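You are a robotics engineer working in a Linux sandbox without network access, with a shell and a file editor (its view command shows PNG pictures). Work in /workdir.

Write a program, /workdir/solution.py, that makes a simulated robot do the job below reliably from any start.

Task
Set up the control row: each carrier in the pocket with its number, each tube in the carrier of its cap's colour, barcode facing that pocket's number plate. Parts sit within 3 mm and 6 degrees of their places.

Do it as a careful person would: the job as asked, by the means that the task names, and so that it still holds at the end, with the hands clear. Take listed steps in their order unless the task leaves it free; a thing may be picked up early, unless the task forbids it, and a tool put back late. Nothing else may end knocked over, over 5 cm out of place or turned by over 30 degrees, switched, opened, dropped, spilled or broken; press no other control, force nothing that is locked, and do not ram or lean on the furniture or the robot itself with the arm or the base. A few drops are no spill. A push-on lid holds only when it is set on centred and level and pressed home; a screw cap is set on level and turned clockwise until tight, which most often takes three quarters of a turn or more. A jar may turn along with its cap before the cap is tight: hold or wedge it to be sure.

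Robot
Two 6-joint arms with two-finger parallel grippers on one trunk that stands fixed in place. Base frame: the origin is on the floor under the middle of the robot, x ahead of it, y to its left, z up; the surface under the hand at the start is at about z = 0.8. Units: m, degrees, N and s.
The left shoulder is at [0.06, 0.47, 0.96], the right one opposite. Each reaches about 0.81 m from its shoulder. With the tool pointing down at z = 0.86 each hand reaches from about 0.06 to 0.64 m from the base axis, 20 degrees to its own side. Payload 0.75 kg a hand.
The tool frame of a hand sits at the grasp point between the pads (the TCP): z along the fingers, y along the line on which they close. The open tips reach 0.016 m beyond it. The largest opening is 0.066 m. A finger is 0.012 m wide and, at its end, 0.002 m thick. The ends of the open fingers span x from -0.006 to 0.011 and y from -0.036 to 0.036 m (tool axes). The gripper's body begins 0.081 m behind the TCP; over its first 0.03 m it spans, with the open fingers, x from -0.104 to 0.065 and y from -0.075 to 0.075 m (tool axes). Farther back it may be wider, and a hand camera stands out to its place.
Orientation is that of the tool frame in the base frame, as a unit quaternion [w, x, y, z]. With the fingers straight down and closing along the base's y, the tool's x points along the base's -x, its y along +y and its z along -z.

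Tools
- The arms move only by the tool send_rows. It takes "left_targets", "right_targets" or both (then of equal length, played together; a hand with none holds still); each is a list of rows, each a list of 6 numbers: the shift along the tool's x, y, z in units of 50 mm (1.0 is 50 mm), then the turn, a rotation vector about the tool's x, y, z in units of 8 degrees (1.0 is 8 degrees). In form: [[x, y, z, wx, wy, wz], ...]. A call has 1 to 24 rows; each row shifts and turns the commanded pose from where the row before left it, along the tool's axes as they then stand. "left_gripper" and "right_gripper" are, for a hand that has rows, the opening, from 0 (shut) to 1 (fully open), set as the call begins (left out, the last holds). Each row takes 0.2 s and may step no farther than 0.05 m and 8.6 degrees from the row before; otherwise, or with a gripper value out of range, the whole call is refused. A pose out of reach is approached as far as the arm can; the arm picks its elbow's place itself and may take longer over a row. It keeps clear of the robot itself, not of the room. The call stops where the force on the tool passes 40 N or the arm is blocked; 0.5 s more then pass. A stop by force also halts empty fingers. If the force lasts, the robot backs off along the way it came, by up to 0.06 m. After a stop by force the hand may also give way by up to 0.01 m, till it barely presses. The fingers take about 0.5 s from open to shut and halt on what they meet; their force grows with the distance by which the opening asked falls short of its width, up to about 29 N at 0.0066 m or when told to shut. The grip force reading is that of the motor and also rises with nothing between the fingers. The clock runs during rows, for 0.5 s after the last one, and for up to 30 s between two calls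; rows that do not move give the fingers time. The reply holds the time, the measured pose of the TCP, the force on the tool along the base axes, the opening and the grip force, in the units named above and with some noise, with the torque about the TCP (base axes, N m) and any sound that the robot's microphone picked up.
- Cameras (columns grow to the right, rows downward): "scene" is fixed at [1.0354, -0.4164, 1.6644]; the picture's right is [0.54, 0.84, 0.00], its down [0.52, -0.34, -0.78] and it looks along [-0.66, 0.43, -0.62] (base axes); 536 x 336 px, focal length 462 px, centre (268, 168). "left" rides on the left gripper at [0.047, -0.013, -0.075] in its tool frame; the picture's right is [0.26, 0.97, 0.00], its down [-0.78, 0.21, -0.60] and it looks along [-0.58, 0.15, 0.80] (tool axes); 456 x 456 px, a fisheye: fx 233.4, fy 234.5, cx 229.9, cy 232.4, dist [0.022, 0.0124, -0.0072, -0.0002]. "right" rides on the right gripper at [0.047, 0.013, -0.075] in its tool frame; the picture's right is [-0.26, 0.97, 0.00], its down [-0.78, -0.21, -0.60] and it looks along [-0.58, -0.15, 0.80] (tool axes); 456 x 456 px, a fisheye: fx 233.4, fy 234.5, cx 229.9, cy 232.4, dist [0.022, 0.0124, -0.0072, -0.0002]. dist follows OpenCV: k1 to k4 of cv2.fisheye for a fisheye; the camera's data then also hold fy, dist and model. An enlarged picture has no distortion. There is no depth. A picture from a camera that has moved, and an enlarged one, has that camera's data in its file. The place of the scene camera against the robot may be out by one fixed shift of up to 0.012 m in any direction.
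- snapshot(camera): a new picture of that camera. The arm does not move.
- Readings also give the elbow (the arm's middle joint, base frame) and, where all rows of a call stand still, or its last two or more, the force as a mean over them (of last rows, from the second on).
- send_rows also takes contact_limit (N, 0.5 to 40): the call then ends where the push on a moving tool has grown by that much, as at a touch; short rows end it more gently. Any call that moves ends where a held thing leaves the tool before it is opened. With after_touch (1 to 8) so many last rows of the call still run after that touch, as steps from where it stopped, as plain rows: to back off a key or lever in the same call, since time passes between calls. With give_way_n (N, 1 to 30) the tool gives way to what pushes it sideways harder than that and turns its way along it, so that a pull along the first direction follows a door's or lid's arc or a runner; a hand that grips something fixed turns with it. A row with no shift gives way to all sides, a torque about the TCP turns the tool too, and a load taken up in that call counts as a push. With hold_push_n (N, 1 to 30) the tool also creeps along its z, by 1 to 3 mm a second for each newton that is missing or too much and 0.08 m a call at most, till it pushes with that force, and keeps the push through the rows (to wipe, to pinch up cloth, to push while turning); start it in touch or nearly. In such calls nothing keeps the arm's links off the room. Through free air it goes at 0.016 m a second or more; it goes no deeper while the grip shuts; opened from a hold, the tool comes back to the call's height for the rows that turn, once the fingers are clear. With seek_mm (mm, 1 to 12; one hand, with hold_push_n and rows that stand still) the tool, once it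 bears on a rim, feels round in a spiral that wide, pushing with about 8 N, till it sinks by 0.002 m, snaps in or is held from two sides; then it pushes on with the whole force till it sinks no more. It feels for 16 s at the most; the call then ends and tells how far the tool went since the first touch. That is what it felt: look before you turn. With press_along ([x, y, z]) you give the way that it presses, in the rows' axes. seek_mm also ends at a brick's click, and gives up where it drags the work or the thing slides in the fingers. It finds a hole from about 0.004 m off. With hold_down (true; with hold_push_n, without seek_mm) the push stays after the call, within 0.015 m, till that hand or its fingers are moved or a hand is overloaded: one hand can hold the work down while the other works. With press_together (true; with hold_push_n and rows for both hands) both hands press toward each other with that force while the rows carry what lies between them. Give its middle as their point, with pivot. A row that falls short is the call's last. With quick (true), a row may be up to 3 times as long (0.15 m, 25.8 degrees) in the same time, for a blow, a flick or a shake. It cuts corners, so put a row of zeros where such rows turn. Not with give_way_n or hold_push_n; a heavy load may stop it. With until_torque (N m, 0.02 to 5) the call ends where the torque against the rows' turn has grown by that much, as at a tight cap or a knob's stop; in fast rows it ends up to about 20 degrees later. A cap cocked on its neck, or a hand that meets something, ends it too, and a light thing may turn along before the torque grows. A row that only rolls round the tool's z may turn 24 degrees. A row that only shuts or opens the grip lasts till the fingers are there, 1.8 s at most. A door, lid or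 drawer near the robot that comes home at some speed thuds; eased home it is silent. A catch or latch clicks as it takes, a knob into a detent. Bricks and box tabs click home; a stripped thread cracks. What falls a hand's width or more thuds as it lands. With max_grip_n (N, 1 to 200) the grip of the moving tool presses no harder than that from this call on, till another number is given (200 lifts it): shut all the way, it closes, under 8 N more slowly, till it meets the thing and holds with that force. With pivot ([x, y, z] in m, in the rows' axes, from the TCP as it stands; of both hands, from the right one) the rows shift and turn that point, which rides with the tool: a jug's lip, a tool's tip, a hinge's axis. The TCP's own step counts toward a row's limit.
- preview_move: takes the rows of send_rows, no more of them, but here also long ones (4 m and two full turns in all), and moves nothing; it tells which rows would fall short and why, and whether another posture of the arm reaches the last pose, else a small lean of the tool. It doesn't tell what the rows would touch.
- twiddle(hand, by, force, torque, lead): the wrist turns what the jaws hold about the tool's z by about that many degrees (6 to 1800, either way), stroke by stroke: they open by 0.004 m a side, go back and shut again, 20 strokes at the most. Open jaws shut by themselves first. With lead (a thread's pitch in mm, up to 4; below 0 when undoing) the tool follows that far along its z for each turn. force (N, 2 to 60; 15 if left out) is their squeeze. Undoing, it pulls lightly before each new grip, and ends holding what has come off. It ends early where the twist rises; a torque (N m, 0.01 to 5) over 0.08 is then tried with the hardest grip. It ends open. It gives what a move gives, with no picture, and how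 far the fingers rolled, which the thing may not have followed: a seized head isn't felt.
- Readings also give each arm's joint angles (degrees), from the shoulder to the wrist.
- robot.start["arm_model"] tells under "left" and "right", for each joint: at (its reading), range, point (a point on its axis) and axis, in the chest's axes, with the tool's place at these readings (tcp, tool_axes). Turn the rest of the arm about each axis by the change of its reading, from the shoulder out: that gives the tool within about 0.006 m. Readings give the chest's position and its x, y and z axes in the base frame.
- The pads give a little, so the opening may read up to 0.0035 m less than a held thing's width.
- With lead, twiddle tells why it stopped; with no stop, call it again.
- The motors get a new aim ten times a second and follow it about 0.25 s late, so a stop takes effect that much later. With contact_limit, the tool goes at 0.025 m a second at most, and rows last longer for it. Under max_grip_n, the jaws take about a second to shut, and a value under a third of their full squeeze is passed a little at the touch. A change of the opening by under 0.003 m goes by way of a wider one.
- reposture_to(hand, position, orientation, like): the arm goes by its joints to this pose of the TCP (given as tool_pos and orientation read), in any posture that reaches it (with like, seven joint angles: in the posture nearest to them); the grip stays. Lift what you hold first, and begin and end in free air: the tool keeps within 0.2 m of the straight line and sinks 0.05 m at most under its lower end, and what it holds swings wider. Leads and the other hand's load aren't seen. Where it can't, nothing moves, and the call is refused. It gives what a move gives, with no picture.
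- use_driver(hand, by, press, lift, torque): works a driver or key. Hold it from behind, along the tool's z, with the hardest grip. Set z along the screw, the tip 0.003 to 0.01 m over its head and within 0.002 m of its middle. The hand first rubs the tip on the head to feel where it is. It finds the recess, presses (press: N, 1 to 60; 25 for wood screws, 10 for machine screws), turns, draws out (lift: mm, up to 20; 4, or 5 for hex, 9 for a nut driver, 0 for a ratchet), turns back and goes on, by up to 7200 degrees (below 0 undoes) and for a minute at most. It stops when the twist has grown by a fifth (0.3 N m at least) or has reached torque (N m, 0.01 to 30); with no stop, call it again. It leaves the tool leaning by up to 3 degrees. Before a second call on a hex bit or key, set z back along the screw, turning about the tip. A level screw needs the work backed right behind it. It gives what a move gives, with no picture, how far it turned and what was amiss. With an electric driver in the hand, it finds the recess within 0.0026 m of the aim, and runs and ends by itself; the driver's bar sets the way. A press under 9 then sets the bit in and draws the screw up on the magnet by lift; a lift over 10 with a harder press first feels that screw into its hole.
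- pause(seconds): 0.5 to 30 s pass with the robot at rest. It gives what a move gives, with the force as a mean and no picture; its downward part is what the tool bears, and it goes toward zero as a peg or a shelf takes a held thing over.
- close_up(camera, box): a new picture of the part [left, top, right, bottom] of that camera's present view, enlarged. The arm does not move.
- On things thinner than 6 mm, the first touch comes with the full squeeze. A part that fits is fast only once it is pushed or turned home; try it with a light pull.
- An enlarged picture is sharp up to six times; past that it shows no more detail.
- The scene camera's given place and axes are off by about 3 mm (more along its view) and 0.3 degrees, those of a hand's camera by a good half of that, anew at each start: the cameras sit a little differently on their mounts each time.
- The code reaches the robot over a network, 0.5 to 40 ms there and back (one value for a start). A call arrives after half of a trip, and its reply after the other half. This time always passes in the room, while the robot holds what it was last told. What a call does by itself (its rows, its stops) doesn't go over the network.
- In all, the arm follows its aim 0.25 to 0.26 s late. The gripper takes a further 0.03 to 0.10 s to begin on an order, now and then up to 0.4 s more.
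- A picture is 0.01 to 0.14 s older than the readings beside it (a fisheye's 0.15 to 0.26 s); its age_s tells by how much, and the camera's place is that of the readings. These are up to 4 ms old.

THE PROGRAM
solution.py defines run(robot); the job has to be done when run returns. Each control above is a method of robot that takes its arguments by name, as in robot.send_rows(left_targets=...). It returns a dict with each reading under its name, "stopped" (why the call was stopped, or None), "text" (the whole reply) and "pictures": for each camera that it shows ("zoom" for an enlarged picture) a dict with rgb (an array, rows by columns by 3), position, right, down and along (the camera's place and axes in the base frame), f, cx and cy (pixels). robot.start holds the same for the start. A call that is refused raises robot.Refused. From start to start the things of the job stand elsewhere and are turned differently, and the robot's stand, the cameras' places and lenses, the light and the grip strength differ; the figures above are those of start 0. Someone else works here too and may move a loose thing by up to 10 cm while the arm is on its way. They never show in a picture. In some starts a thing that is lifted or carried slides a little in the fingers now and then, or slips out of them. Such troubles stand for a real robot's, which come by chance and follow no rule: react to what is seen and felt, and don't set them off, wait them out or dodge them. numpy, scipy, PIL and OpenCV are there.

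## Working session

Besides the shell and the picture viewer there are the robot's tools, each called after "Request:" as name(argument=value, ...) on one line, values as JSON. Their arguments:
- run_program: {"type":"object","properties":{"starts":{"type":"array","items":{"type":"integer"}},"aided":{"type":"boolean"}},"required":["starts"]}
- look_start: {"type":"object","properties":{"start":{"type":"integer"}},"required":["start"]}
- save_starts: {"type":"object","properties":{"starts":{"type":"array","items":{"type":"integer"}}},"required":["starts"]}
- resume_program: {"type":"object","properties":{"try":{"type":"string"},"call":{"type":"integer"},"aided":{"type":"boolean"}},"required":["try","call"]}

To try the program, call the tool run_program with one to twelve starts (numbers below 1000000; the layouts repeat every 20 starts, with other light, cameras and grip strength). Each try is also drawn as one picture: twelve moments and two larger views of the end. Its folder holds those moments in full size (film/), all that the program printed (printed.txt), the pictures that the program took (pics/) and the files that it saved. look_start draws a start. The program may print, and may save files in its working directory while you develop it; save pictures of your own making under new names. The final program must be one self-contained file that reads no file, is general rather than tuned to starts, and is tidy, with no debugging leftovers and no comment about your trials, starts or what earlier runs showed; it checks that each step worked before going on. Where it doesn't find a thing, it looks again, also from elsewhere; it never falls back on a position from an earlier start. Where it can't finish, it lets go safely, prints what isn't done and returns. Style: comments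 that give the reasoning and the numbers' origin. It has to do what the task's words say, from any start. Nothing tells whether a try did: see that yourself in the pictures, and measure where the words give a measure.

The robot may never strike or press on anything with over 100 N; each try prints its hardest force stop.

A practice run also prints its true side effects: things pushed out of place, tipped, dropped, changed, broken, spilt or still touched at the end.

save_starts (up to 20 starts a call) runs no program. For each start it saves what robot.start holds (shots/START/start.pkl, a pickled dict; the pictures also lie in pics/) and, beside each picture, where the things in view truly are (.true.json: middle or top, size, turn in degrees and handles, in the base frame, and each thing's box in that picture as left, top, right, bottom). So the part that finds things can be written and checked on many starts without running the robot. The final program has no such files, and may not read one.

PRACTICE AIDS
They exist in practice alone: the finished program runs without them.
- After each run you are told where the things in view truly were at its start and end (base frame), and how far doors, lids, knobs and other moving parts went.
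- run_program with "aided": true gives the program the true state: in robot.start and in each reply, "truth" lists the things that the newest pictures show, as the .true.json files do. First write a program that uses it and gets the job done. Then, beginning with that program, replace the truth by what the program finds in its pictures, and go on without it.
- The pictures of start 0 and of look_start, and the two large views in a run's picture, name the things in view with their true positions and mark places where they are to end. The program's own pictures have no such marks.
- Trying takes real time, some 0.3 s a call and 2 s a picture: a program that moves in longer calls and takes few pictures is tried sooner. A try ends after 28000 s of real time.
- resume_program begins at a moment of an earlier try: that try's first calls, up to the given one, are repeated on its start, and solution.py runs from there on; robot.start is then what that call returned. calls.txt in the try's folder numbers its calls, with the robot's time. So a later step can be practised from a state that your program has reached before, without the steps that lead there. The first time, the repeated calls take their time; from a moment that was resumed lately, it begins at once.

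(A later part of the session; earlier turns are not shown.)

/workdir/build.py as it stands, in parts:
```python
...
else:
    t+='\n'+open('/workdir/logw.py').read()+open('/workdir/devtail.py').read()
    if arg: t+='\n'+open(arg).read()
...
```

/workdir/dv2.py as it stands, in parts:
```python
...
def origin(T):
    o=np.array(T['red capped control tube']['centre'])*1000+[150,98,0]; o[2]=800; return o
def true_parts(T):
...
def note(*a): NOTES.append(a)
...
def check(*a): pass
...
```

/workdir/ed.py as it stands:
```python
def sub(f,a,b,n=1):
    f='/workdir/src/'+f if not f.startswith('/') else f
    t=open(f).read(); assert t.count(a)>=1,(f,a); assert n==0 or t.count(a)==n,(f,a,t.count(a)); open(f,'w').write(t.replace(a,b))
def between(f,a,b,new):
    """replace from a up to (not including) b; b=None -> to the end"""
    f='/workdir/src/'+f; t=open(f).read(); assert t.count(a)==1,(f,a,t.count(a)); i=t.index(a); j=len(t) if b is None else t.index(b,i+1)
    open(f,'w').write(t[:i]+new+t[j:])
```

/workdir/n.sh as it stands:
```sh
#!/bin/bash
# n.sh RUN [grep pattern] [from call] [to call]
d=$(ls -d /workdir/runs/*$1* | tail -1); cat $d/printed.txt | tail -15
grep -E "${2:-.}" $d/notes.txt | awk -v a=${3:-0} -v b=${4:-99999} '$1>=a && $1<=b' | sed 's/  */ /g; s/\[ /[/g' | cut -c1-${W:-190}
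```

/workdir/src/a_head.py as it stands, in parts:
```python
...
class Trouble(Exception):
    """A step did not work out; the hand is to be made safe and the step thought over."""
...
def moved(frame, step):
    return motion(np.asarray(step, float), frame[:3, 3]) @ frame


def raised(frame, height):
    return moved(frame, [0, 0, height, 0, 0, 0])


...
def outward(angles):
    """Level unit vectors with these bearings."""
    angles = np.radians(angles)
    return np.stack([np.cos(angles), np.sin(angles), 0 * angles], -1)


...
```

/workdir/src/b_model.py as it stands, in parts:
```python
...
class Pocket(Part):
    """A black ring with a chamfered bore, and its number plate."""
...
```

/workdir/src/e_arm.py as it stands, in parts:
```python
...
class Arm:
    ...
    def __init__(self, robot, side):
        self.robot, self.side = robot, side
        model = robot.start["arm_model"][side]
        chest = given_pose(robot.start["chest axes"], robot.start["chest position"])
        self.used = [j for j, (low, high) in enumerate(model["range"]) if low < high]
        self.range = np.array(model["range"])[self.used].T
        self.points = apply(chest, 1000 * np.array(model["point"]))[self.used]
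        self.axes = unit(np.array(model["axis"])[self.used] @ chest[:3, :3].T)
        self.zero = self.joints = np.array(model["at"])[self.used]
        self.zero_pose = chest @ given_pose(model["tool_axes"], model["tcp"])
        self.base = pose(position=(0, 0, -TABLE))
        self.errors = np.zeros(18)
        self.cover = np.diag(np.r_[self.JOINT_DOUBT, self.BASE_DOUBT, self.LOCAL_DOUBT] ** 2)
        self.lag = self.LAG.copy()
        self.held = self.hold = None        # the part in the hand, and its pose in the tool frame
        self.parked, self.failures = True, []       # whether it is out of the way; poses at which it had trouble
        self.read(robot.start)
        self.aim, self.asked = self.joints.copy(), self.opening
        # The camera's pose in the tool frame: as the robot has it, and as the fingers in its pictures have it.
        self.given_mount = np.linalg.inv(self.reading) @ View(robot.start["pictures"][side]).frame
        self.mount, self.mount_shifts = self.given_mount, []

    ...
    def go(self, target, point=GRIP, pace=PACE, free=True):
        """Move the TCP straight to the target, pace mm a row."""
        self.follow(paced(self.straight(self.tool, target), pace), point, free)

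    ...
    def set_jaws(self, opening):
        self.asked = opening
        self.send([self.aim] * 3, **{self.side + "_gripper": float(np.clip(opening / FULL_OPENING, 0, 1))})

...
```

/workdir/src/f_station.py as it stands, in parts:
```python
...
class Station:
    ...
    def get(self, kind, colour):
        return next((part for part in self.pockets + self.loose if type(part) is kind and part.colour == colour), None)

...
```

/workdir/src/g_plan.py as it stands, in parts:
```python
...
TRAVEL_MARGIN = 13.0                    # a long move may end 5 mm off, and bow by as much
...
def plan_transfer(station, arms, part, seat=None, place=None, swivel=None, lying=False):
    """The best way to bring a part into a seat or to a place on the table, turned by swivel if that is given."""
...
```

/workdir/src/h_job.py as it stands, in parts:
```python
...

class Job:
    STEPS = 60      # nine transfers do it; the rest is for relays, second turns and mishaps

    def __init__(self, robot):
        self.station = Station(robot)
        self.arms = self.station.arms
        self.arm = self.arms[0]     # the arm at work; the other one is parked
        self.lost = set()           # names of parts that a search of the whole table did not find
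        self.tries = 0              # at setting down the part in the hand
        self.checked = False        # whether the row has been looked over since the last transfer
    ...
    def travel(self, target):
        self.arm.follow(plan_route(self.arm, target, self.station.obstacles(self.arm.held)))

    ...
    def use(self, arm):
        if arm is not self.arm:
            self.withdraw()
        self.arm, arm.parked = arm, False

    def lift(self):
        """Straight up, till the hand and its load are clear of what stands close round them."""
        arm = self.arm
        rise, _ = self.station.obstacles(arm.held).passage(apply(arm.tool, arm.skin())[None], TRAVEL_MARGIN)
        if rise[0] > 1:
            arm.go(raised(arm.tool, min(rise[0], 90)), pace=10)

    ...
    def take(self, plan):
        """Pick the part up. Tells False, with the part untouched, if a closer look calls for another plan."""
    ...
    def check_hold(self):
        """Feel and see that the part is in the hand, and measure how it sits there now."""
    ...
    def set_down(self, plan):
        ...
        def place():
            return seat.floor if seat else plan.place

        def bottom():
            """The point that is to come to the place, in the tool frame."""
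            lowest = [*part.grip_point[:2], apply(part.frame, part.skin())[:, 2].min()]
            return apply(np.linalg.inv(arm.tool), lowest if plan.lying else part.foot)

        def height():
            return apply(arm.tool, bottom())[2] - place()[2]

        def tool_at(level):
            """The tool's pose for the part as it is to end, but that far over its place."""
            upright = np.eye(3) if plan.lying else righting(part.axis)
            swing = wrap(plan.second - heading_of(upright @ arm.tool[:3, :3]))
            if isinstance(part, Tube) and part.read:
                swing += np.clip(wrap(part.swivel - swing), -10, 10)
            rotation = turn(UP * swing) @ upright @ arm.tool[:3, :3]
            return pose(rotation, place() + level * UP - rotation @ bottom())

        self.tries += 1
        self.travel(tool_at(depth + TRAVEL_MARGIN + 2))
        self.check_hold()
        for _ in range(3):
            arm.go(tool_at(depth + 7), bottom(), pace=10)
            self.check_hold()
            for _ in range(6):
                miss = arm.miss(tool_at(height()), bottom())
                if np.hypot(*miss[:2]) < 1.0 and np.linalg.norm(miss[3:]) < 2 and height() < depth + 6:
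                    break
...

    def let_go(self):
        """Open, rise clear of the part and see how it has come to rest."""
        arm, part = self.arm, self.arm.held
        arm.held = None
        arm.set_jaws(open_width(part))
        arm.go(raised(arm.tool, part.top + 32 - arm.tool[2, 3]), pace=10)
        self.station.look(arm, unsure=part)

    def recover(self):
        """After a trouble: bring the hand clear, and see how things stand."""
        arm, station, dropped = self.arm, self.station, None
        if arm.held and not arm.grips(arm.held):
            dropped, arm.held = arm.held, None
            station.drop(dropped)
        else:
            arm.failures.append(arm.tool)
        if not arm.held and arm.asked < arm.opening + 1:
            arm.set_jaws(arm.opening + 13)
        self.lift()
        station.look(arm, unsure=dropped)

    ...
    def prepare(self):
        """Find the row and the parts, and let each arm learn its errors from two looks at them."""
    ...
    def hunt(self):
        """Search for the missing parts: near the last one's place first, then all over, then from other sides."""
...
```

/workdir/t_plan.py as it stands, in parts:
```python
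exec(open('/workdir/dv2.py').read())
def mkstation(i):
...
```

```bash
cd /workdir && python3 - <<'E'
from ed import *
sub('h_job.py','arm.asked < arm.opening + 1','arm.shut')
sub('e_arm.py','self.asked = opening','self.shut = opening == 0')
sub('e_arm.py','self.aim, self.asked = self.joints.copy(), self.opening','self.aim, self.shut = self.joints.copy(), False')
E
python3 build.py; python3 t_plan.py 0 3 5 6 7 8 9 10 11 12 13 14 15 16 17 18 19
```

```text
1781 lines
0 16s yelCl(2,12) redCl(0,12) greCl(0,18) bluCl(2,24) greCl(5,36) greTl(1,30) bluTl(1,36) yelTl(2,42) redTl(3,36) LEFT []
3 16s redCl(2,12) yelCl(0,12) greCl(0,18) bluCl(2,24) greCr(2,18) greTr(1,30) bluTr(2,24) yelTr(3,36) redTl(5,36) LEFT []
5 16s yelCl(2,12) redCl(0,12) bluCl(2,24) greCr(2,18) greCr(1,24) greTr(1,30) bluTr(2,24) yelTr(3,36) redTl(5,36) LEFT []
6 20s redCl(2,12) yelCl(0,18) greCl(1,24) bluCr(4,30) greCr(9,48) greTr(1,24) yelTr(1,30) bluTr(2,24) redTr(3,42) LEFT []
7 16s yelCl(3,24) greCr(3,24) greCr(3,30) bluCr(4,36) redCr(9,42) greTr(1,30) bluTr(2,24) yelTr(2,36) redTr(6,48) LEFT []
8 37s redCl(2,18) yelCl(1,24) bluCr(2,18) greCr(3,30) greCl*(7,12) greCr(2,18) greTr(1,30) bluTr(2,24) yelTr(2,36) redTr(6,48) LEFT []
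9 14s redCl(2,18) yelCl(2,24) greCl(4,30) greCr(4,30) bluCl(10,42) greTl(2,36) redTl(5,42) bluTr(4,36) yelTl(6,48) LEFT []
10 17s greCr(2,18) greCr(0,18) redCr(4,36) yelCr(5,36) bluCr(9,48) yelTr(1,30) greTr(1,30) bluTr(2,24) redTr(3,42) LEFT []
11 14s yelCl(2,12) redCl(0,12) greCl(0,18) bluCl(3,30) greCl(5,36) greTl(1,30) bluTl(1,36) yelTl(2,42) redTl(3,36) LEFT []
12 12s yelCl(2,12) redCl(0,12) bluCl(2,24) greCr(3,24) greCl(7,36) greTl(1,30) bluTl(1,36) yelTl(2,42) redTl(3,36) LEFT []
13 13s redCl(2,12) yelCl(0,12) greCl(0,18) bluCl(2,24) greCl(5,36) greTl(1,30) bluTl(1,36) yelTl(2,42) redTl(3,36) LEFT []
14 28s redCl(2,12) yelCl(0,18) bluCr(3,24) greCr(3,30) greCl*(10,24) greCr(2,18) bluTr(2,30) greTl(3,30) yelTl(2,42) redTl(4,36) LEFT []
15 26s yelCl(2,12) greCl(0,18) bluCl(2,24) greCr(4,30) redCr*(7,12) redCl(2,12) greTl(1,30) bluTl(1,36) yelTl(2,42) redTl(3,36) LEFT []
16 27s redCl(3,24) yelCl(2,24) greCl(4,30) bluCr(6,36) greCr(8,48) bluTr(3,36) greTl(4,36) yelTl(4,48) redTl(5,42) LEFT []
17 26s redCl(2,12) yelCl(0,18) greCl(1,24) bluCr(2,12) greCl*(8,18) greCr(2,18) greTr(1,24) yelTr(1,30) bluTr(2,24) redTr(3,42) LEFT []
18 34s redCl(2,18) yelCl(1,24) greCr(3,24) bluCr(1,24) greCl*(8,18) greCr(2,18) greTr(1,30) bluTr(2,24) yelTr(2,36) redTr(6,48) LEFT []
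19 16s bluCr(2,18) greCr(1,24) yelCr(4,36) greCr(9,48) redCr(9,42) greTr(1,36) bluTr(2,24) yelTr(2,42) redTr(6,48) LEFT []
```

Request:
run_program(starts=[1,2,4,7], aided=true)

```text
start 1: the program ran to its end; ended at 396 s after 308 calls; force stops 0; side effects: none; picture: runs/014_start1/film.png
truly, at the start (base frame, m): red banded carrier middle [0.356, 0.022, 0.823], turned 85.0 degrees; yellow banded carrier middle [0.343, 0.256, 0.823], turned 84.0 degrees; green banded carrier middle [0.361, -0.092, 0.823], turned 119.0 degrees; blue banded carrier middle [0.48, 0.24, 0.823], turned -71.0 degrees; grey banded carrier middle [0.357, 0.192, 0.823], turned -33.0 degrees; red capped control tube middle [0.305, -0.078, 0.845], turned -40.0 degrees; yellow capped control tube middle [0.305, -0.166, 0.845], turned -125.0 degrees; green capped control tube middle [0.305, -0.034, 0.845], turned -80.0 degrees; blue capped control tube middle [0.305, -0.122, 0.845], turned -155.0 degrees; flat-top tube carrier middle [0.559, -0.546, 0.913], turned -65.0 degrees; far left drawer middle [0.378, -0.006, 0.626], slid to 0.0 (shut 0.0, open 0.36); funnel-mouth tube carrier middle [0.61, -0.539, 0.913], turned -80.0 degrees
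truly, at the end (base frame, m): red banded carrier middle [0.468, 0.136, 0.828], turned 92.0 degrees; yellow banded carrier middle [0.459, 0.078, 0.828], turned 80.0 degrees; green banded carrier middle [0.456, 0.02, 0.828], turned 73.0 degrees; blue banded carrier middle [0.459, -0.038, 0.828], turned -71.0 degrees; grey banded carrier middle [0.468, -0.097, 0.828], turned -14.0 degrees; red capped control tube middle [0.468, 0.136, 0.863], turned -87.0 degrees; yellow capped control tube middle [0.459, 0.077, 0.863], turned -91.0 degrees; green capped control tube middle [0.457, 0.02, 0.863], turned -90.0 degrees; blue capped control tube middle [0.46, -0.039, 0.863], turned -90.0 degrees; flat-top tube carrier middle [0.559, -0.546, 0.913], turned -65.0 degrees; sample tube middle [0.61, -0.539, 0.946], turned -30.0 degrees; funnel-mouth tube carrier middle [0.61, -0.539, 0.913], turned -80.0 degrees
truly, parts that move: far left drawer slides from 0 (shut) to 360 (open) mm: 0 at the start, 0 to 0 on the way, 0 at the end; middle left drawer slides from 0 (shut) to 360 (open) mm: 0 at the start, 0 to 0 on the way, 0 at the end
The control row is set up.

start 2: the program ran to its end; ended at 520 s after 417 calls; force stops 0; side effects: none; picture: runs/014_start2/film.png
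truly, at the start (base frame, m): red banded carrier middle [0.321, 0.108, 0.823], turned 48.0 degrees; yellow banded carrier middle [0.382, 0.274, 0.823], turned 130.0 degrees; green banded carrier middle [0.38, 0.195, 0.823], turned 97.0 degrees; blue banded carrier middle [0.512, 0.322, 0.823], turned -157.0 degrees; grey banded carrier middle [0.49, 0.259, 0.823], turned -99.0 degrees; red capped control tube middle [0.355, -0.028, 0.845], turned -40.0 degrees; yellow capped control tube middle [0.355, -0.116, 0.845], turned -125.0 degrees; green capped control tube middle [0.355, 0.016, 0.845], turned -80.0 degrees; blue capped control tube middle [0.355, -0.072, 0.845], turned -155.0 degrees
truly, at the end (base frame, m): red banded carrier middle [0.518, 0.185, 0.828], turned 53.0 degrees; yellow banded carrier middle [0.509, 0.127, 0.828], turned 125.0 degrees; green banded carrier middle [0.505, 0.068, 0.828], turned 85.0 degrees; blue banded carrier middle [0.509, 0.011, 0.828], turned -166.0 degrees; grey banded carrier middle [0.517, -0.046, 0.828], turned 178.0 degrees; red capped control tube middle [0.518, 0.185, 0.863], turned -91.0 degrees; yellow capped control tube middle [0.508, 0.127, 0.863], turned -91.0 degrees; green capped control tube middle [0.505, 0.068, 0.863], turned -91.0 degrees; blue capped control tube middle [0.509, 0.01, 0.863], turned -90.0 degrees; flat-top tube carrier middle [0.609, -0.496, 0.913], turned -65.0 degrees; sample tube middle [0.66, -0.489, 0.946], turned -30.0 degrees; funnel-mouth tube carrier middle [0.66, -0.489, 0.913], turned -80.0 degrees
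truly, parts that move: far left drawer slides from 0 (shut) to 360 (open) mm: 0 at the start, 0 to 0 on the way, 0 at the end; middle left drawer slides from 0 (shut) to 360 (open) mm: 0 at the start, 0 to 0 on the way, 0 at the end
Trouble: the grey carrier does not go down into its place.
Trouble: the grey carrier does not go down into its place.
The control row is set up.

start 4: the program ran to its end; ended at 437 s after 352 calls; force stops 0; side effects: none; picture: runs/014_start4/film.png
truly, at the start (base frame, m): red banded carrier middle [0.445, 0.212, 0.823], turned -88.0 degrees; yellow banded carrier middle [0.541, 0.203, 0.823], turned 39.0 degrees; green banded carrier middle [0.402, 0.151, 0.823], turned -1.0 degrees; blue banded carrier middle [0.403, 0.041, 0.823], turned -140.0 degrees; grey banded carrier middle [0.414, -0.069, 0.823], turned 49.0 degrees; red capped control tube middle [0.355, -0.128, 0.845], turned -40.0 degrees; yellow capped control tube middle [0.355, -0.216, 0.845], turned -125.0 degrees; green capped control tube middle [0.355, -0.084, 0.845], turned -80.0 degrees; blue capped control tube middle [0.355, -0.172, 0.845], turned -155.0 degrees; flat-top tube carrier middle [0.609, -0.596, 0.913], turned -65.0 degrees; sample tube middle [0.66, -0.589, 0.946], turned -30.0 degrees; far left drawer middle [0.428, -0.056, 0.626], slid to 0.0 (shut 0.0, open 0.36); funnel-mouth tube carrier middle [0.66, -0.589, 0.913], turned -80.0 degrees
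truly, at the end (base frame, m): red banded carrier middle [0.517, 0.086, 0.828], turned -93.0 degrees; yellow banded carrier middle [0.509, 0.027, 0.828], turned 22.0 degrees; green banded carrier middle [0.506, -0.031, 0.828], turned 13.0 degrees; blue banded carrier middle [0.508, -0.087, 0.828], turned -134.0 degrees; grey banded carrier middle [0.517, -0.145, 0.828], turned -22.0 degrees; red capped control tube middle [0.518, 0.086, 0.863], turned -90.0 degrees; yellow capped control tube middle [0.509, 0.028, 0.863], turned -90.0 degrees; green capped control tube middle [0.505, -0.03, 0.863], turned -92.0 degrees; blue capped control tube middle [0.508, -0.086, 0.863], turned -91.0 degrees; flat-top tube carrier middle [0.609, -0.596, 0.913], turned -65.0 degrees; sample tube middle [0.66, -0.589, 0.946], turned -30.0 degrees; funnel-mouth tube carrier middle [0.66, -0.589, 0.913], turned -80.0 degrees
truly, parts that move: far left drawer slides from 0 (shut) to 360 (open) mm: 0 at the start, 0 to 0 on the way, 0 at the end
The control row is set up.

start 7: the program ran to its end; ended at 447 s after 336 calls; force stops 0; side effects: none; picture: runs/014_start7/film.png
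truly, at the start (base frame, m): red banded carrier middle [0.419, -0.213, 0.823], turned 8.0 degrees; yellow banded carrier middle [0.494, 0.229, 0.823], turned -19.0 degrees; green banded carrier middle [0.405, -0.025, 0.823], turned -100.0 degrees; blue banded carrier middle [0.416, 0.11, 0.823], turned 86.0 degrees; grey banded carrier middle [0.341, 0.137, 0.823], turned 149.0 degrees; red capped control tube middle [0.355, -0.128, 0.845], turned -40.0 degrees; yellow capped control tube middle [0.355, -0.216, 0.845], turned -125.0 degrees; green capped control tube middle [0.355, -0.084, 0.845], turned -80.0 degrees; blue capped control tube middle [0.355, -0.172, 0.845], turned -155.0 degrees; far left drawer middle [0.428, -0.056, 0.626], slid to 0.0 (shut 0.0, open 0.36)
truly, at the end (base frame, m): red banded carrier middle [0.518, 0.085, 0.828], turned -34.0 degrees; yellow banded carrier middle [0.509, 0.027, 0.828], turned -31.0 degrees; green banded carrier middle [0.506, -0.029, 0.828], turned -84.0 degrees; blue banded carrier middle [0.509, -0.088, 0.828], turned 42.0 degrees; grey banded carrier middle [0.518, -0.145, 0.828], turned 123.0 degrees; red capped control tube middle [0.518, 0.085, 0.863], turned -90.0 degrees; yellow capped control tube middle [0.51, 0.027, 0.863], turned -90.0 degrees; green capped control tube middle [0.506, -0.029, 0.863], turned -90.0 degrees; blue capped control tube middle [0.51, -0.088, 0.863], turned -89.0 degrees; flat-top tube carrier middle [0.609, -0.596, 0.913], turned -65.0 degrees; sample tube middle [0.66, -0.589, 0.946], turned -30.0 degrees
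truly, parts that move: far left drawer slides from 0 (shut) to 360 (open) mm: 0 at the start, 0 to 0 on the way, 0 at the end; middle left drawer slides from 0 (shut) to 360 (open) mm: 0 at the start, 0 to 0 on the way, 0 at the end
The control row is set up.
```

```bash
cd /workdir; grep -n -E "PLAN|TROUBLE|PLACED|forget|MISSING" runs/014_start2/notes.txt | cut -d: -f2- | sed 's/  */ /g' | cut -c1-130; W=170 ./n.sh 014_start2 'HOLD|DOWN|down|truth|go ' 140 178; W=170 ./n.sh 014_start1 'inspect red|truth red tube|PLACED red t'
```

```text
15 PLAN yellow carrier left yellow pocket [ 3.0 58.0 4.3] cost 0.00 tilt 12 -30 -35
40 PLACED yellow carrier yellow pocket [ 0.47 -0.83 0.00] 0.00 0.89 0.00
40 PLAN red carrier left red pocket [ 12.0 116.0 4.3] cost 0.05 tilt 12 -55 -50
69 PLACED red carrier red pocket [ 0.81 -1.05 0.00] 0.00 0.85 0.00
69 PLAN green carrier left green pocket [0.0 0.0 4.3] cost 0.31 tilt 18 -45 -60
96 PLACED green carrier green pocket [ 0.44 -1.13 0.00] 0.00 0.82 0.00
96 PLAN blue carrier left blue pocket [ 3.0 -58.0 4.3] cost 1.76 tilt 24 -55 -60
129 PLACED blue carrier blue pocket [-0.13 -1.08 0.00] 0.00 0.90 0.00
129 PLAN grey carrier left grey pocket [ 12.0 -116.0 4.3] cost 4.69 tilt 36 -55 -55
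176 TROUBLE the grey carrier does not go down into its place
178 PLAN grey carrier left grey pocket [ 12.0 -116.0 4.3] cost 6.75 tilt 36 -55 -60
199 TROUBLE the grey carrier does not go down into its place
201 PLAN grey carrier left None [-85.0 -60.0 0.0] cost 2.60 tilt 42 -60 -95
215 PLACED grey carrier None [ 0.7 -4.4 0.0] 0.00 0.97 0.00
215 PLAN grey carrier right grey pocket [ 12.0 -116.0 4.3] cost 3.21 tilt 24 95 50
242 PLACED grey carrier grey pocket [-0.27 -0.84 0.00] 0.00 0.94 0.00
242 PLAN green tube left green carrier [ 0.6 -1.0 22.4] cost 5.36 tilt 24 -35 -35
247 PLAN green tube left green carrier [ 0.6 -1.0 22.4] cost 0.45 tilt 24 -25 -35
285 PLACED green tube green carrier [ 0.18 -0.07 0.00] 0.21 0.60 0.52
285 PLAN red tube left red carrier [ 13.0 115.2 22.4] cost 3.31 tilt 24 -30 -30
289 PLAN red tube left red carrier [ 12.9 115.3 22.4] cost 1.60 tilt 30 5 -45
322 PLACED red tube red carrier [0.32 0.09 0.00] 0.18 0.61 1.25
322 PLAN blue tube left blue carrier [ 3.0 -59.2 22.5] cost 4.08 tilt 36 -20 -20
326 PLAN blue tube left blue carrier [ 3.0 -59.2 22.5] cost 0.90 tilt 36 -85 -20
367 PLACED blue tube blue carrier [0.71 0.78 0.00] 0.12 0.75 0.23
367 PLAN yellow tube left yellow carrier [ 3.8 57.2 22.4] cost 4.47 tilt 36 -35 -35
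371 PLAN yellow tube left yellow carrier [ 3.8 57.2 22.4] cost 0.60 tilt 36 -60 -25
407 PLACED yellow tube yellow carrier [-0.80 0.72 0.00] 0.13 0.64 0.82
Trouble: the grey carrier does not go down into its place.
Trouble: the grey carrier does not go down into its place.
The control row is set up.
141 go left by [0.0 0.0 13.0 0.0 0.0 0.0] miss [-0.75 -0.13 -0.37 0.21 0.56 -0.30] dq [-0.01 -0.02 0.04 -0.18 0.19 0.10] lag [-0.06 -1.65 -0.32 0.10 0.37 -0.23] F [7.3 -2
142 HOLD grey carrier 31.50 [1.79 0.05 -1.91] [0.1 -0.5 57.3] 0.85
142 truth grey carrier at [-15.0 189.0 36.0] est-true [-0.9 2.2 0.5] tilt 1 est 0.53 yaw -98.00 label 172.00 est 0.43
143 go left by [27.9 -307.0 15.5 -0.5 -0.1 -0.8] miss [3.8 -1.6 4.9 -0.5 -0.9 0.0] dq [-0.01 -0.24 -0.22 -0.23 -0.45 -0.12] lag [0.07 -0.43 -0.24 0.36 -0.50 -0.60] F [-2.
144 HOLD grey carrier 31.50 [2.0 0.1 -2.1] [0.8 -0.8 57.3] 0.82
144 truth grey carrier at [9.0 -117.0 47.0] est-true [-0.95 1.59 0.34] tilt 1 est 1.14 yaw -99.00 label 171.00 est -0.37
145 go left by [3.7 -0.3 -3.3 -0.8 -0.8 0.0] miss [-0.4 -0.7 -2.7 -0.1 0.6 -0.0] dq [0.12 0.28 -0.09 -0.24 -0.14 0.51] lag [0.11 -0.51 -0.23 -0.17 -0.41 0.17] F [0.7 -0.9
146 HOLD grey carrier 31.50 [1.9 0.1 -2.1] [-0.3 0.0 57.3] 0.82
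146 truth grey carrier at [13.0 -119.0 47.0] est-true [-1.76 1.86 -0.21] tilt 1 est 0.28 yaw -99.00 label 171.00 est -0.33
147 go left by [0.9 1.1 -5.8 0.0 0.3 -0.0] miss [-0.5 -1.9 -2.9 -0.2 0.5 -0.4] dq [0.10 0.30 0.05 0.31 -0.57 -0.28] lag [0.08 -0.55 -0.13 0.26 -0.91 -0.36] F [-2.5 3.2 2.
148 go left by [-0.1 -1.8 -2.9 -0.2 0.5 -0.4] miss [0.18 1.29 -0.07 0.56 0.57 -0.06] dq [-0.03 -0.28 0.51 -0.20 -0.21 0.11] lag [0.05 -0.82 0.35 0.30 -0.84 -0.31] F [-4.5
149 go left by [0.60 0.88 -0.99 0.56 0.57 -0.06] miss [2.0 -0.7 3.2 0.2 0.1 0.0] dq [0.04 -0.05 -0.48 -0.62 0.19 0.54] lag [0.09 -0.88 -0.12 -0.61 -0.22 0.38] F [3.9 -3.9
150 go left by [2.1 -0.8 1.6 0.2 0.1 0.0] miss [0.48 0.47 1.01 0.48 0.61 -0.07] dq [-0.04 0.00 -0.13 -0.07 0.17 0.08] lag [0.05 -0.88 -0.25 -0.38 -0.46 0.18] F [1.4 -0.3 
151 go left by [0.9 0.1 -6.0 0.5 0.6 -0.1] miss [-0.8 1.0 -4.7 0.9 1.1 -0.4] dq [-0.03 0.08 0.66 0.23 -0.52 -0.29] lag [0.02 -0.80 0.76 -0.15 -1.07 -0.11] F [7.0 -6.6 7.7
151 down 8.91
152 go left by [0.0 0.3 -6.0 0.9 1.1 -0.4] miss [-1.4 1.5 -4.6 1.2 1.6 -0.3] dq [-0.05 0.60 -0.72 0.10 1.17 -0.03] lag [-0.03 0.29 0.04 -0.05 0.10 -0.08] F [-3.1 4.3 9.4]
152 down 7.52
153 go left by [-0.3 0.6 -6.0 1.2 1.6 -0.3] miss [-1.5 1.5 -5.6 1.2 1.6 -0.3] dq [0.01 0.38 0.02 -0.01 0.39 0.02] lag [-0.02 0.07 0.06 -0.07 0.16 -0.06] F [4.2 -4.2 10.0]
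153 down 7.15
154 HOLD grey carrier 31.40 [1.7 0.0 -3.9] [-2.1 0.8 57.3] 0.89
154 truth grey carrier at [14.0 -119.0 37.0] est-true [-1.46 1.20 -0.56] tilt 3 est 2.28 yaw -98.00 label 172.00 est 0.10
154 DOWN 9.16
155 go left by [0.0 0.0 5.5 0.0 0.0 0.0] miss [-0.2 -3.1 5.0 -1.2 -0.4 -0.0] dq [0.06 -0.04 -0.66 0.65 0.20 -0.18] lag [-0.05 -0.32 -1.26 0.31 -0.03 -0.03] F [-12.3 13.5 
156 go left by [-0.1 -1.4 6.9 -0.3 1.8 -0.5] miss [1.1 -0.4 2.1 -0.4 0.7 -0.4] dq [-0.01 -0.09 -0.17 -0.09 0.00 0.04] lag [-0.06 -0.41 -1.10 0.30 -0.13 0.01] F [-12.7 12.
157 HOLD grey carrier 31.40 [1.7 -0.0 -4.0] [-0.9 -0.1 57.3] 0.89
157 truth grey carrier at [12.0 -118.0 42.0] est-true [-0.95 0.73 -1.18] tilt 1 est 0.87 yaw -98.00 label 172.00 est 0.03
158 go left by [1.21 1.30 -1.00 -0.10 0.86 -0.39] miss [0.6 -2.2 -0.2 -0.7 0.6 -0.9] dq [0.06 0.13 -0.16 0.31 -0.38 -0.50] lag [-0.06 -0.65 -0.39 0.25 -0.52 -0.45] F [-6.
159 go left by [0.95 -1.66 -0.99 -0.72 0.57 -0.90] miss [0.67 1.27 -1.19 0.22 0.94 -0.26] dq [0.02 0.07 -0.08 -0.56 0.20 0.50] lag [-0.04 -0.58 -0.31 -0.06 -0.44 0.11] F 
160 go left by [1.33 1.12 -1.01 0.22 0.94 -0.26] miss [-1.07 -0.27 -0.62 -0.19 1.24 -0.58] dq [-0.01 -0.10 0.15 0.47 0.09 -0.28] lag [-0.05 -0.67 -0.16 0.28 -0.13 -0.22] 
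161 go left by [-0.20 -0.14 -1.00 -0.19 1.24 -0.58] miss [0.87 -0.24 -0.32 -0.07 0.60 -0.72] dq [0.02 0.03 -0.08 -0.13 -0.06 -0.26] lag [-0.03 -0.65 -0.24 0.32 -0.23 -0.5
162 go left by [1.3 -0.2 -6.0 -0.1 0.6 -0.7] miss [-0.3 1.8 -2.9 0.4 1.4 -0.1] dq [-0.00 -0.17 0.75 -0.28 -0.40 0.50] lag [-0.04 -0.81 0.48 0.10 -0.93 0.09] F [2.1 -2.0 3
162 down 8.82
163 go left by [0.7 1.5 -6.0 0.4 1.4 -0.1] miss [-2.3 2.8 -5.8 1.0 1.8 -0.5] dq [0.00 0.00 0.74 -0.00 0.11 -0.03] lag [-0.04 -0.81 0.47 -0.02 -0.41 -0.25] F [5.0 -4.5 4.6
163 down 8.65
164 HOLD grey carrier 31.40 [1.7 -0.0 -3.9] [-1.7 1.1 57.3] 0.89
164 truth grey carrier at [15.0 -121.0 38.0] est-true [-1.62 0.70 -0.64] tilt 2 est 2.02 yaw -98.00 label 172.00 est 0.16
164 DOWN 10.07
165 go left by [0.0 0.0 4.6 0.0 0.0 0.0] miss [-2.0 0.6 -6.5 -0.1 0.4 0.1] dq [0.03 0.35 0.35 0.30 -0.09 0.07] lag [-0.08 -0.72 -0.70 0.29 -0.30 -0.14] F [-8.7 8.7 1.0]
166 go left by [-2.8 4.6 -4.5 1.0 2.1 -0.4] miss [-1.2 2.7 -1.8 0.2 1.2 -0.2] dq [0.02 -0.06 0.07 -0.52 0.74 0.62] lag [-0.06 -0.78 -0.63 -0.39 0.49 0.44] F [1.00 -1.80 1
167 HOLD grey carrier 31.40 [1.7 0.1 -4.0] [-1.3 0.1 57.3] 0.91
167 truth grey carrier at [14.0 -121.0 46.0] est-true [-0.96 1.18 0.47] tilt 1 est 1.34 yaw -98.00 label 172.00 est -0.08
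168 go left by [-0.6 3.8 -5.5 0.1 1.3 -0.3] miss [-1.7 -0.6 -2.1 -0.5 1.2 -0.9] dq [0.07 0.31 -0.27 0.37 0.29 -0.30] lag [-0.08 -0.75 -0.41 0.25 0.34 -0.17] F [1.10 -0.40
169 go left by [-0.8 -0.2 -2.1 -0.5 1.2 -0.9] miss [-1.13 -0.24 -0.29 -0.43 0.87 -0.97] dq [0.04 -0.23 0.52 0.38 -0.34 -0.61] lag [-0.04 -0.99 0.25 0.84 -0.54 -0.83] F [-
170 go left by [-0.53 0.06 -1.00 -0.43 0.87 -0.97] miss [1.54 0.42 0.08 -0.48 0.30 -0.47] dq [-0.01 -0.10 0.14 -0.39 -0.29 0.12] lag [-0.05 -1.09 0.39 0.25 -0.34 -0.41] F
171 go left by [1.75 0.76 -0.99 -0.48 0.30 -0.47] miss [1.26 -1.00 -0.30 -0.92 0.54 -0.40] dq [-0.04 0.05 -0.15 0.10 -0.20 0.05] lag [-0.08 -1.04 0.24 0.15 -0.72 -0.21] F
172 go left by [1.63 -0.34 -0.98 -0.92 0.54 -0.40] miss [-0.78 0.35 -0.64 -0.29 1.10 -0.56] dq [0.03 0.04 -0.10 -0.07 0.33 0.25] lag [-0.05 -1.00 -0.11 0.08 -0.28 0.01] F
173 go left by [-0.0 0.6 -6.0 -0.3 1.1 -0.6] miss [0.0 1.4 -3.8 0.2 1.0 -0.5] dq [0.03 0.01 0.64 -0.32 -0.55 0.13] lag [-0.02 -1.00 0.58 0.18 -1.00 -0.19] F [2.5 -4.5 3.5
173 down 9.61
174 go left by [0.7 1.3 -6.0 0.2 1.0 -0.5] miss [-2.3 3.2 -6.2 0.9 1.7 -0.7] dq [0.01 0.04 0.71 -0.01 0.18 -0.35] lag [-0.01 -0.95 0.65 0.16 -0.27 -0.66] F [8.9 -9.9 6.6]
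174 down 9.77
175 HOLD grey carrier 31.40 [1.7 -0.0 -4.1] [-1.2 0.8 57.3] 0.92
175 truth grey carrier at [14.0 -121.0 37.0] est-true [-0.98 0.88 0.49] tilt 2 est 1.41 yaw -98.00 label 172.00 est 0.18
175 DOWN 10.20
176 go left by [0.0 0.0 4.5 0.0 0.0 0.0] miss [-1.6 -0.5 -4.0 -0.2 -0.0 0.0] dq [0.12 0.25 0.21 0.07 -0.24 0.11] lag [0.05 -0.97 -0.60 0.17 -0.36 0.00] F [-9.9 10.3 -1.2]
176 TROUBLE the grey carrier does not go down into its place
177 go left by [0.0 0.0 4.6 0.0 0.0 0.0] miss [-1.1 0.8 -2.8 -0.2 0.1 -0.0] dq [-0.05 0.02 0.39 0.38 -0.10 -0.24] lag [0.01 -0.95 -0.32 0.52 -0.34 -0.29] F [-12.2 12.1 -0
The control row is set up.
183 truth red tube at [-150.0 -98.0 45.0] est-true [0.05 0.13 -0.04] tilt 0 est 0.01 yaw -40.00 label -130.00 est 180.00
184 inspect red tube 50.20 True 86 0.74 [-0.6 0.6 0.1 0.1 0.3 49.8] facing 71.47
184 truth red tube at [-150.0 -98.0 45.0] est-true [-0.37 0.73 0.05] tilt 0 est 0.26 yaw -40.00 label -130.00 est -130.23
187 truth red tube at [-150.0 -98.0 45.0] est-true [0.01 0.41 0.03] tilt 0 est 0.27 yaw -40.00 label -130.00 est -130.23
188 inspect red tube 0.88 True 91 0.80 [-0.87 0.15 0.10 -0.03 0.29 0.36] facing 47.47
188 truth red tube at [-150.0 -98.0 45.0] est-true [-0.66 0.58 0.13] tilt 0 est 0.55 yaw -40.00 label -130.00 est -129.87
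190 truth red tube at [-150.0 -98.0 45.0] est-true [-0.17 0.46 0.13] tilt 0 est 0.56 yaw -40.00 label -130.00 est -129.87
192 truth red tube at [-150.0 -98.0 45.0] est-true [-0.17 0.23 0.14] tilt 0 est 0.56 yaw -40.00 label -130.00 est -129.87
199 inspect red tube 0.43 True 101 0.86 [-0.29 0.36 0.46 0.09 -0.23 -0.30] facing 46.22
199 truth red tube at [-150.0 -98.0 81.0] est-true [-1.42 0.87 1.12] tilt 0 est 0.47 yaw -40.00 label -130.00 est -130.30
202 inspect red tube 0.79 True 100 0.90 [-0.25 0.83 0.38 0.31 0.01 0.34] facing 46.57
202 truth red tube at [15.0 119.0 105.0] est-true [-0.45 0.83 0.79] tilt 1 est 0.65 yaw -89.00 label -179.00 est -179.14
205 inspect red tube 0.43 True 100 0.89 [-0.28 0.84 0.47 0.16 0.07 0.10] facing 46.65
205 truth red tube at [15.0 114.0 100.0] est-true [-0.71 1.09 0.86] tilt 0 est 0.35 yaw -90.00 label -180.00 est 179.75
217 inspect red tube 1.03 True 75 0.89 [-0.12 -0.19 0.19 -0.33 0.10 0.27] facing 47.18
217 truth red tube at [16.0 113.0 64.0] est-true [-1.34 1.45 0.03] tilt 3 est 1.91 yaw -89.00 label -179.00 est -178.95
221 inspect red tube 1.79 True 88 0.90 [0.32 0.84 -0.18 0.18 -0.46 1.57] facing 49.77
221 PLACED red tube red carrier [-0.55 1.17 0.00] 0.19 0.84 -2.59
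221 truth red tube at [13.0 116.0 63.0] est-true [-0.44 0.62 -0.65] tilt 0 est 0.19 yaw -87.00 label -177.00 est -177.41
307 inspect red tube -0.28 True 107 0.72 [0.27 0.07 0.04 -0.01 0.25 -0.08] facing 3.20
```

```bash
cd /workdir && python3 - <<'E'
from ed import *
sub('/workdir/devtail.py','+[150,98,0]','+[150.6,97.7,0]')
sub('/workdir/dv2.py','+[150,98,0]','+[150.6,97.7,0]')
between('h_job.py','        self.tries += 1\n','    def let_go','''        def sink():
            """Down in short steps, which the soft joints turn into a light push, till the part sinks no more."""
            for _ in range(int(depth / 4) + 5):
                before = height()
                arm.go(tool_at(max(before - 5, -4)), bottom(), pace=6, free=False)
                note("down", height(), arm.miss(tool_at(height()), bottom())[:2])  #D
                if height() > before - 1.5:
                    break
            self.check_hold()
            note("DOWN", height())  #D
            return height() < 2.0

        def feel():
            """Slide the part round on the rim that it has caught on, till it drops in."""
            level = height()
            for offset in FEELING:
                arm.go(moved(tool_at(level - 3.5), [*offset, 0, 0, 0]), bottom(), pace=1.5, free=False)
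                note("feel", offset[:2], height(), arm.miss(tool_at(height()), bottom())[:2], arm.force)  #D
                if height() < level - 2.5:
                    break

        self.tries += 1
        self.travel(tool_at(depth + TRAVEL_MARGIN + 2))
        self.check_hold()
        for _ in range(3):
            arm.go(tool_at(depth + 7), bottom(), pace=10)
            self.check_hold()
            for _ in range(6):
                miss = arm.miss(tool_at(height()), bottom())
                if np.hypot(*miss[:2]) < 1.0 and np.linalg.norm(miss[3:]) < 2 and height() < depth + 6:
                    break
                arm.go(tool_at(np.clip(height() - 1, depth + 1.5, depth + 4)), bottom())
            down = sink()
            for _ in range(2):
                if not down and isinstance(seat, Pocket):
                    feel()
                    down = sink()
            if down:
                self.let_go()
                note("PLACED", part, part.seat, part.foot - place(), part.lean, part.support, getattr(part, "swivel", 0.0))  #D
                check(self.station, part)  #D
                return
            arm.go(raised(arm.tool, depth + 7 - height()), pace=10)
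        raise Trouble(f"the {part} does not go down into its place")

''')
sub('h_job.py','''class Job:
''','''# A pocket's chamfer takes a carrier from 1.5 mm off, so two rings this far apart miss no pocket within 5 mm.
FEELING = [np.zeros(3), *(2.0 * outward(np.arange(0, 360, 60))), *(3.7 * outward(np.arange(0, 360, 36)))]


class Job:
''')
E
cat > p5.py <<'E'
def probe(robot):
    j=Job(robot); j.prepare(); s=j.station; j.hunt()
    plans=[p for c in s.loose if isinstance(c,Carrier) and (p:=plan_transfer(s,j.arms,c,s.get(Pocket,c.colour)))]
    plan=max(plans,key=lambda p:p.cost if p.cost<9 else 0); seat=plan.seat; arm=plan.arm
    note('PLAN',plan.part,arm.side,plan.cost,plan.tilt)
    j.use(arm); j.take(plan)
    real=j.let_go
    j.let_go=lambda: j.lift()
    for k,(r,a) in enumerate([(0,0),(2.5,0),(2.5,90),(2.5,180),(2.5,270),(3.5,45),(3.5,225),(0,0)]):
        fake=Pocket(seat.colour,moved(seat.frame,[*(r*outward(a)),0,0,0])); plan.seat=fake
        n=len(robot.log)
        if k==7: j.let_go=real
        try: j.set_down(plan); note('RESULT',r,a,'ok',len(robot.log)-n)
        except Trouble as t:
            note('RESULT',r,a,t); j.recover()
            if not arm.held: break
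E
python3 build.py p5.py
```

```text
1819 lines
```

Request:
run_program(starts=[2,10,9], aided=true)

```text
start 2: the program ran to its end; ended at 332 s after 216 calls; force stops 0; side effects: qc puck5 is still touched; picture: runs/015_start2/film.png
truly, at the start (base frame, m): red banded carrier middle [0.321, 0.108, 0.823], turned 48.0 degrees; yellow banded carrier middle [0.382, 0.274, 0.823], turned 130.0 degrees; green banded carrier middle [0.38, 0.195, 0.823], turned 97.0 degrees; blue banded carrier middle [0.512, 0.322, 0.823], turned -157.0 degrees; grey banded carrier middle [0.49, 0.259, 0.823], turned -99.0 degrees; red capped control tube middle [0.355, -0.028, 0.845], turned -40.0 degrees; yellow capped control tube middle [0.355, -0.116, 0.845], turned -125.0 degrees; green capped control tube middle [0.355, 0.016, 0.845], turned -80.0 degrees; blue capped control tube middle [0.355, -0.072, 0.845], turned -155.0 degrees
truly, at the end (base frame, m): red banded carrier middle [0.321, 0.108, 0.823], turned 48.0 degrees; yellow banded carrier middle [0.382, 0.274, 0.823], turned 130.0 degrees; green banded carrier middle [0.38, 0.195, 0.823], turned 97.0 degrees; blue banded carrier middle [0.512, 0.322, 0.823], turned -157.0 degrees; grey banded carrier middle [0.523, -0.055, 0.862], turned -148.0 degrees; red capped control tube middle [0.355, -0.028, 0.845], turned -40.0 degrees; yellow capped control tube middle [0.355, -0.116, 0.845], turned -125.0 degrees; green capped control tube middle [0.355, 0.016, 0.845], turned -80.0 degrees; blue capped control tube middle [0.355, -0.072, 0.845], turned -155.0 degrees; far left drawer middle [0.428, 0.044, 0.626], slid to 0.0 (shut 0.0, open 0.36); flat-top tube carrier middle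 [0.609, -0.496, 0.913], turned -65.0 degrees; sample tube middle [0.66, -0.489, 0.946], turned -30.0 degrees; funnel-mouth tube carrier middle [0.66, -0.489, 0.913], turned -80.0 degrees
truly, parts that move: far left drawer slides from 0 (shut) to 360 (open) mm: 0 at the start, 0 to 0 on the way, 0 at the end

start 10: the program ran to its end; ended at 182 s after 95 calls; force stops 0; side effects: qc puck1 is still touched; picture: runs/015_start10/film.png
truly, at the start (base frame, m): red banded carrier middle [0.443, -0.276, 0.823], turned -90.0 degrees; yellow banded carrier middle [0.38, 0.145, 0.823], turned 24.0 degrees; green banded carrier middle [0.39, -0.04, 0.823], turned -102.0 degrees; blue banded carrier middle [0.482, 0.141, 0.823], turned 11.0 degrees; grey banded carrier middle [0.352, 0.051, 0.823], turned -30.0 degrees; red capped control tube middle [0.355, -0.178, 0.845], turned -40.0 degrees; yellow capped control tube middle [0.355, -0.266, 0.845], turned -125.0 degrees; green capped control tube middle [0.355, -0.134, 0.845], turned -80.0 degrees; blue capped control tube middle [0.355, -0.222, 0.845], turned -155.0 degrees; far left drawer middle [0.428, -0.106, 0.626], slid to 0.0 (shut 0.0, open 0.36)
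truly, at the end (base frame, m): red banded carrier middle [0.523, 0.026, 0.858], turned -102.0 degrees; yellow banded carrier middle [0.38, 0.145, 0.823], turned 24.0 degrees; green banded carrier middle [0.39, -0.04, 0.823], turned -102.0 degrees; blue banded carrier middle [0.482, 0.141, 0.823], turned 11.0 degrees; grey banded carrier middle [0.352, 0.051, 0.823], turned -30.0 degrees; red capped control tube middle [0.355, -0.178, 0.845], turned -40.0 degrees; yellow capped control tube middle [0.355, -0.266, 0.845], turned -125.0 degrees; green capped control tube middle [0.355, -0.134, 0.845], turned -80.0 degrees; blue capped control tube middle [0.355, -0.222, 0.845], turned -155.0 degrees
truly, parts that move: far left drawer slides from 0 (shut) to 360 (open) mm: 0 at the start, 0 to 0 on the way, 0 at the end

start 9: the program ran to its end; ended at 513 s after 340 calls; force stops 0; side effects: qc puck4 is still touched; picture: runs/015_start9/film.png
truly, at the start (base frame, m): red banded carrier middle [0.475, 0.12, 0.823], turned 24.0 degrees; yellow banded carrier middle [0.545, 0.213, 0.823], turned -16.0 degrees; green banded carrier middle [0.454, 0.022, 0.823], turned -119.0 degrees; blue banded carrier middle [0.431, 0.185, 0.823], turned 105.0 degrees; grey banded carrier middle [0.383, 0.109, 0.823], turned 145.0 degrees; red capped control tube middle [0.405, -0.078, 0.845], turned -40.0 degrees; yellow capped control tube middle [0.405, -0.166, 0.845], turned -125.0 degrees; green capped control tube middle [0.405, -0.034, 0.845], turned -80.0 degrees; blue capped control tube middle [0.405, -0.122, 0.845], turned -155.0 degrees; far left drawer middle [0.478, -0.006, 0.626], slid to 0.0 (shut 0.0, open 0.36)
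truly, at the end (base frame, m): red banded carrier middle [0.475, 0.12, 0.823], turned 24.0 degrees; yellow banded carrier middle [0.545, 0.213, 0.823], turned -16.0 degrees; green banded carrier middle [0.449, 0.025, 0.823], turned -120.0 degrees; blue banded carrier middle [0.568, -0.045, 0.859], turned 86.0 degrees; grey banded carrier middle [0.383, 0.109, 0.823], turned 145.0 degrees; red capped control tube middle [0.405, -0.078, 0.845], turned -40.0 degrees; yellow capped control tube middle [0.405, -0.166, 0.845], turned -125.0 degrees; green capped control tube middle [0.405, -0.034, 0.845], turned -80.0 degrees; blue capped control tube middle [0.405, -0.122, 0.845], turned -155.0 degrees; far left drawer middle [0.478, -0.006, 0.626], slid to 0.0 (shut 0.0, open 0.36); flat-top tube carrier middle [0.659, -0.546, 0.913], turned -65.0 degrees
truly, parts that move: far left drawer slides from 0 (shut) to 360 (open) mm: 0 at the start, 0 to 0 on the way, 0 at the end
```

```bash
cd /workdir && for s in 2 10 9; do echo == $s; W=120 ./n.sh 015_start$s 'PLAN|RESULT|DOWN'| cut -d' ' -f2- | tr '\n' ';'; echo; done; W=140 ./n.sh 015_start10 'HOLD|DOWN|down|truth|feel|RESULT' 25 70
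```

```text
== 2
PLAN grey carrier left 4.03 36;DOWN 1.40;RESULT 0 0 ok 15;DOWN 10.25;DOWN 10.08;DOWN 9.96;DOWN 10.32;DOWN 9.76;DOWN 0.69;RESULT 2.50 0 ok 88;DOWN 11.94;DOWN 8.86;DOWN 0.92;RESULT 2.50 90 ok 18;DOWN 1.29;RESULT 2.50 180 ok 11;DOWN 9.93;DOWN 10.10;DOWN 9.82;RESULT 2.50 270 the left arm does not reach there;RESULT 3.50 45 the left arm does not reach there;RESULT 3.50 225 the left arm does not reach there;RESULT 0 0 the left arm does not reach there;
== 10
PLAN red carrier right 5.39 36;DOWN 1.29;RESULT 0 0 ok 9;DOWN 10.11;DOWN 2.93;DOWN 4.16;RESULT 2.50 0 the right arm did not follow;RESULT 2.50 90 the right arm does not reach there;RESULT 2.50 180 the right arm does not reach there;RESULT 2.50 270 the right arm does not reach there;RESULT 3.50 45 the right arm does not reach there;RESULT 3.50 225 the right arm does not reach there;RESULT 0 0 the right arm does not reach there;
== 9
PLAN blue carrier left 6.11 42;DOWN 2.70;DOWN 1.20;RESULT 0 0 ok 26;DOWN 9.86;DOWN 9.68;DOWN 9.74;DOWN 10.09;DOWN 1.99;RESULT 2.50 0 ok 72;DOWN 0.67;RESULT 2.50 90 ok 16;DOWN 1.39;RESULT 2.50 180 ok 12;DOWN 9.87;DOWN 0.97;RESULT 2.50 270 ok 18;DOWN 9.83;DOWN 1.58;RESULT 3.50 45 ok 18;DOWN 9.97;DOWN 10.12;DOWN 0.93;RESULT 3.50 225 ok 41;DOWN 7.70;DOWN 2.95;DOWN 5.37;DOWN 8.95;DOWN 3.84;DOWN 2.25;DOWN 9.95;DOWN 8.18;DOWN 10.47;RESULT 0 0 the blue carrier does not go down into its place;
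29 HOLD red carrier 31.20 [0.94 0.27 -0.59] [0.5 0.3 57.3] 0.83
29 truth red carrier at [-65.6 -196.7 31.0] est-true [-1.60 -1.76 0.76] tilt 0 est 0.60 yaw -90.00 label -180.00 est -0.05
31 HOLD red carrier 31.40 [0.97 0.13 -0.55] [-0.3 0.6 57.3] 0.88
31 truth red carrier at [10.4 118.3 50.0] est-true [-0.82 -1.61 0.07] tilt 0 est 0.71 yaw -100.00 label 170.00 est -9.85
33 HOLD red carrier 31.40 [1.01 0.15 -0.61] [-0.7 0.6 57.3] 0.90
33 truth red carrier at [12.4 117.3 42.0] est-true [-0.89 -1.65 0.31] tilt 1 est 0.89 yaw -100.00 label 170.00 est -10.32
34 down 7.02 [0.73 1.02]
35 down 1.66 [1.21 -0.42]
36 down 1.27 [-1.7 -2.2]
37 HOLD red carrier 31.40 [1.07 0.38 -1.20] [1.5 1.4 57.3] 0.88
37 truth red carrier at [12.4 118.3 28.0] est-true [-0.51 -1.56 0.57] tilt 2 est 2.07 yaw -100.00 label 170.00 est -10.68
37 DOWN 1.29
38 truth red carrier at [13.4 118.3 40.0] est-true [-1.38 -1.06 0.75] tilt 2 est 1.94 yaw -100.00 label 170.00 est -10.47
38 RESULT 0 0 ok 9
40 HOLD red carrier 31.40 [1.12 0.42 -1.27] [0.7 2.0 57.3] 0.86
40 truth red carrier at [17.4 115.3 46.0] est-true [-1.77 -0.92 0.31] tilt 2 est 2.14 yaw -100.00 label 170.00 est -11.06
42 HOLD red carrier 31.40 [1.08 0.40 -1.21] [0.5 1.2 57.3] 0.88
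42 truth red carrier at [15.4 116.3 43.0] est-true [-0.06 -0.94 0.97] tilt 1 est 1.29 yaw -100.00 label 170.00 est -10.73
46 down 10.78 [-0.16 -0.90]
47 HOLD red carrier 31.40 [1.07 0.40 -1.16] [-0.9 -0.4 57.3] 0.89
47 truth red carrier at [14.4 117.3 37.0] est-true [-0.51 -0.83 0.41] tilt 1 est 0.93 yaw -99.00 label 171.00 est -10.12
47 DOWN 10.11
48 feel [0.00 0.00] 10.14 [0.52 -1.11] [11.6 14.2 -3.5]
49 feel [2.0 0.0] 10.94 [-4.1 0.4] [-9.5 -11.4 1.6]
50 feel [1.00 1.73] 10.96 [-4.0 -1.0] [-0.6 -1.0 4.1]
51 feel [-1.00 1.73] 11.05 [-4.0 -1.4] [3.7 1.8 5.0]
52 feel [-2.0 0.0] 10.43 [-1.48 -0.52] [0.8 -0.3 4.8]
53 feel [-1.00 -1.73] 10.80 [0.55 -0.39] [-2.6 -4.6 4.8]
54 feel [1.00 -1.73] 10.31 [-1.5 -2.8] [5.7 7.1 6.1]
55 feel [3.7 0.0] 10.72 [-2.5 -3.1] [-0.7 -0.6 4.2]
56 feel [3.0 2.2] 10.64 [-4.0 -2.1] [1.2 0.7 4.4]
57 feel [1.1 3.5] 10.51 [-5.4 -4.1] [7.1 8.5 5.7]
58 feel [-1.1 3.5] 10.86 [-3.5 -3.1] [-6.6 -8.1 2.1]
59 feel [-3.0 2.2] 10.73 [-0.6 -3.1] [-0.9 -1.2 3.2]
60 feel [-3.7 0.0] 9.38 [4.5 -1.1] [-6.4 -8.3 1.2]
61 feel [-3.0 -2.2] 3.77 [4.8 2.9] [-7.4 -9.0 1.1]
62 down 2.09 [1.60 -1.43]
63 down 1.92 [-0.9 -4.3]
64 HOLD red carrier 31.40 [1.0 0.7 -2.4] [4.6 6.1 56.8] 0.92
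64 truth red carrier at [14.4 119.3 30.0] est-true [-1.45 -0.88 0.02] tilt 8 est 7.68 yaw -100.00 label 170.00 est -11.02
64 DOWN 2.93
66 feel [0.00 0.00] 2.43 [1.91 -1.88] [8.0 10.9 -4.0]
67 feel [2.0 0.0] 2.26 [1.7 -2.1] [-6.4 -5.7 7.8]
68 feel [1.00 1.73] 3.06 [-1.0 -4.3] [-10.5 -12.0 5.8]
69 feel [-1.00 1.73] 3.42 [-1.0 -3.0] [-8.6 -9.4 4.6]
70 feel [-2.0 0.0] 3.57 [-0.0 -2.9] [-7.7 -9.7 1.5]
```

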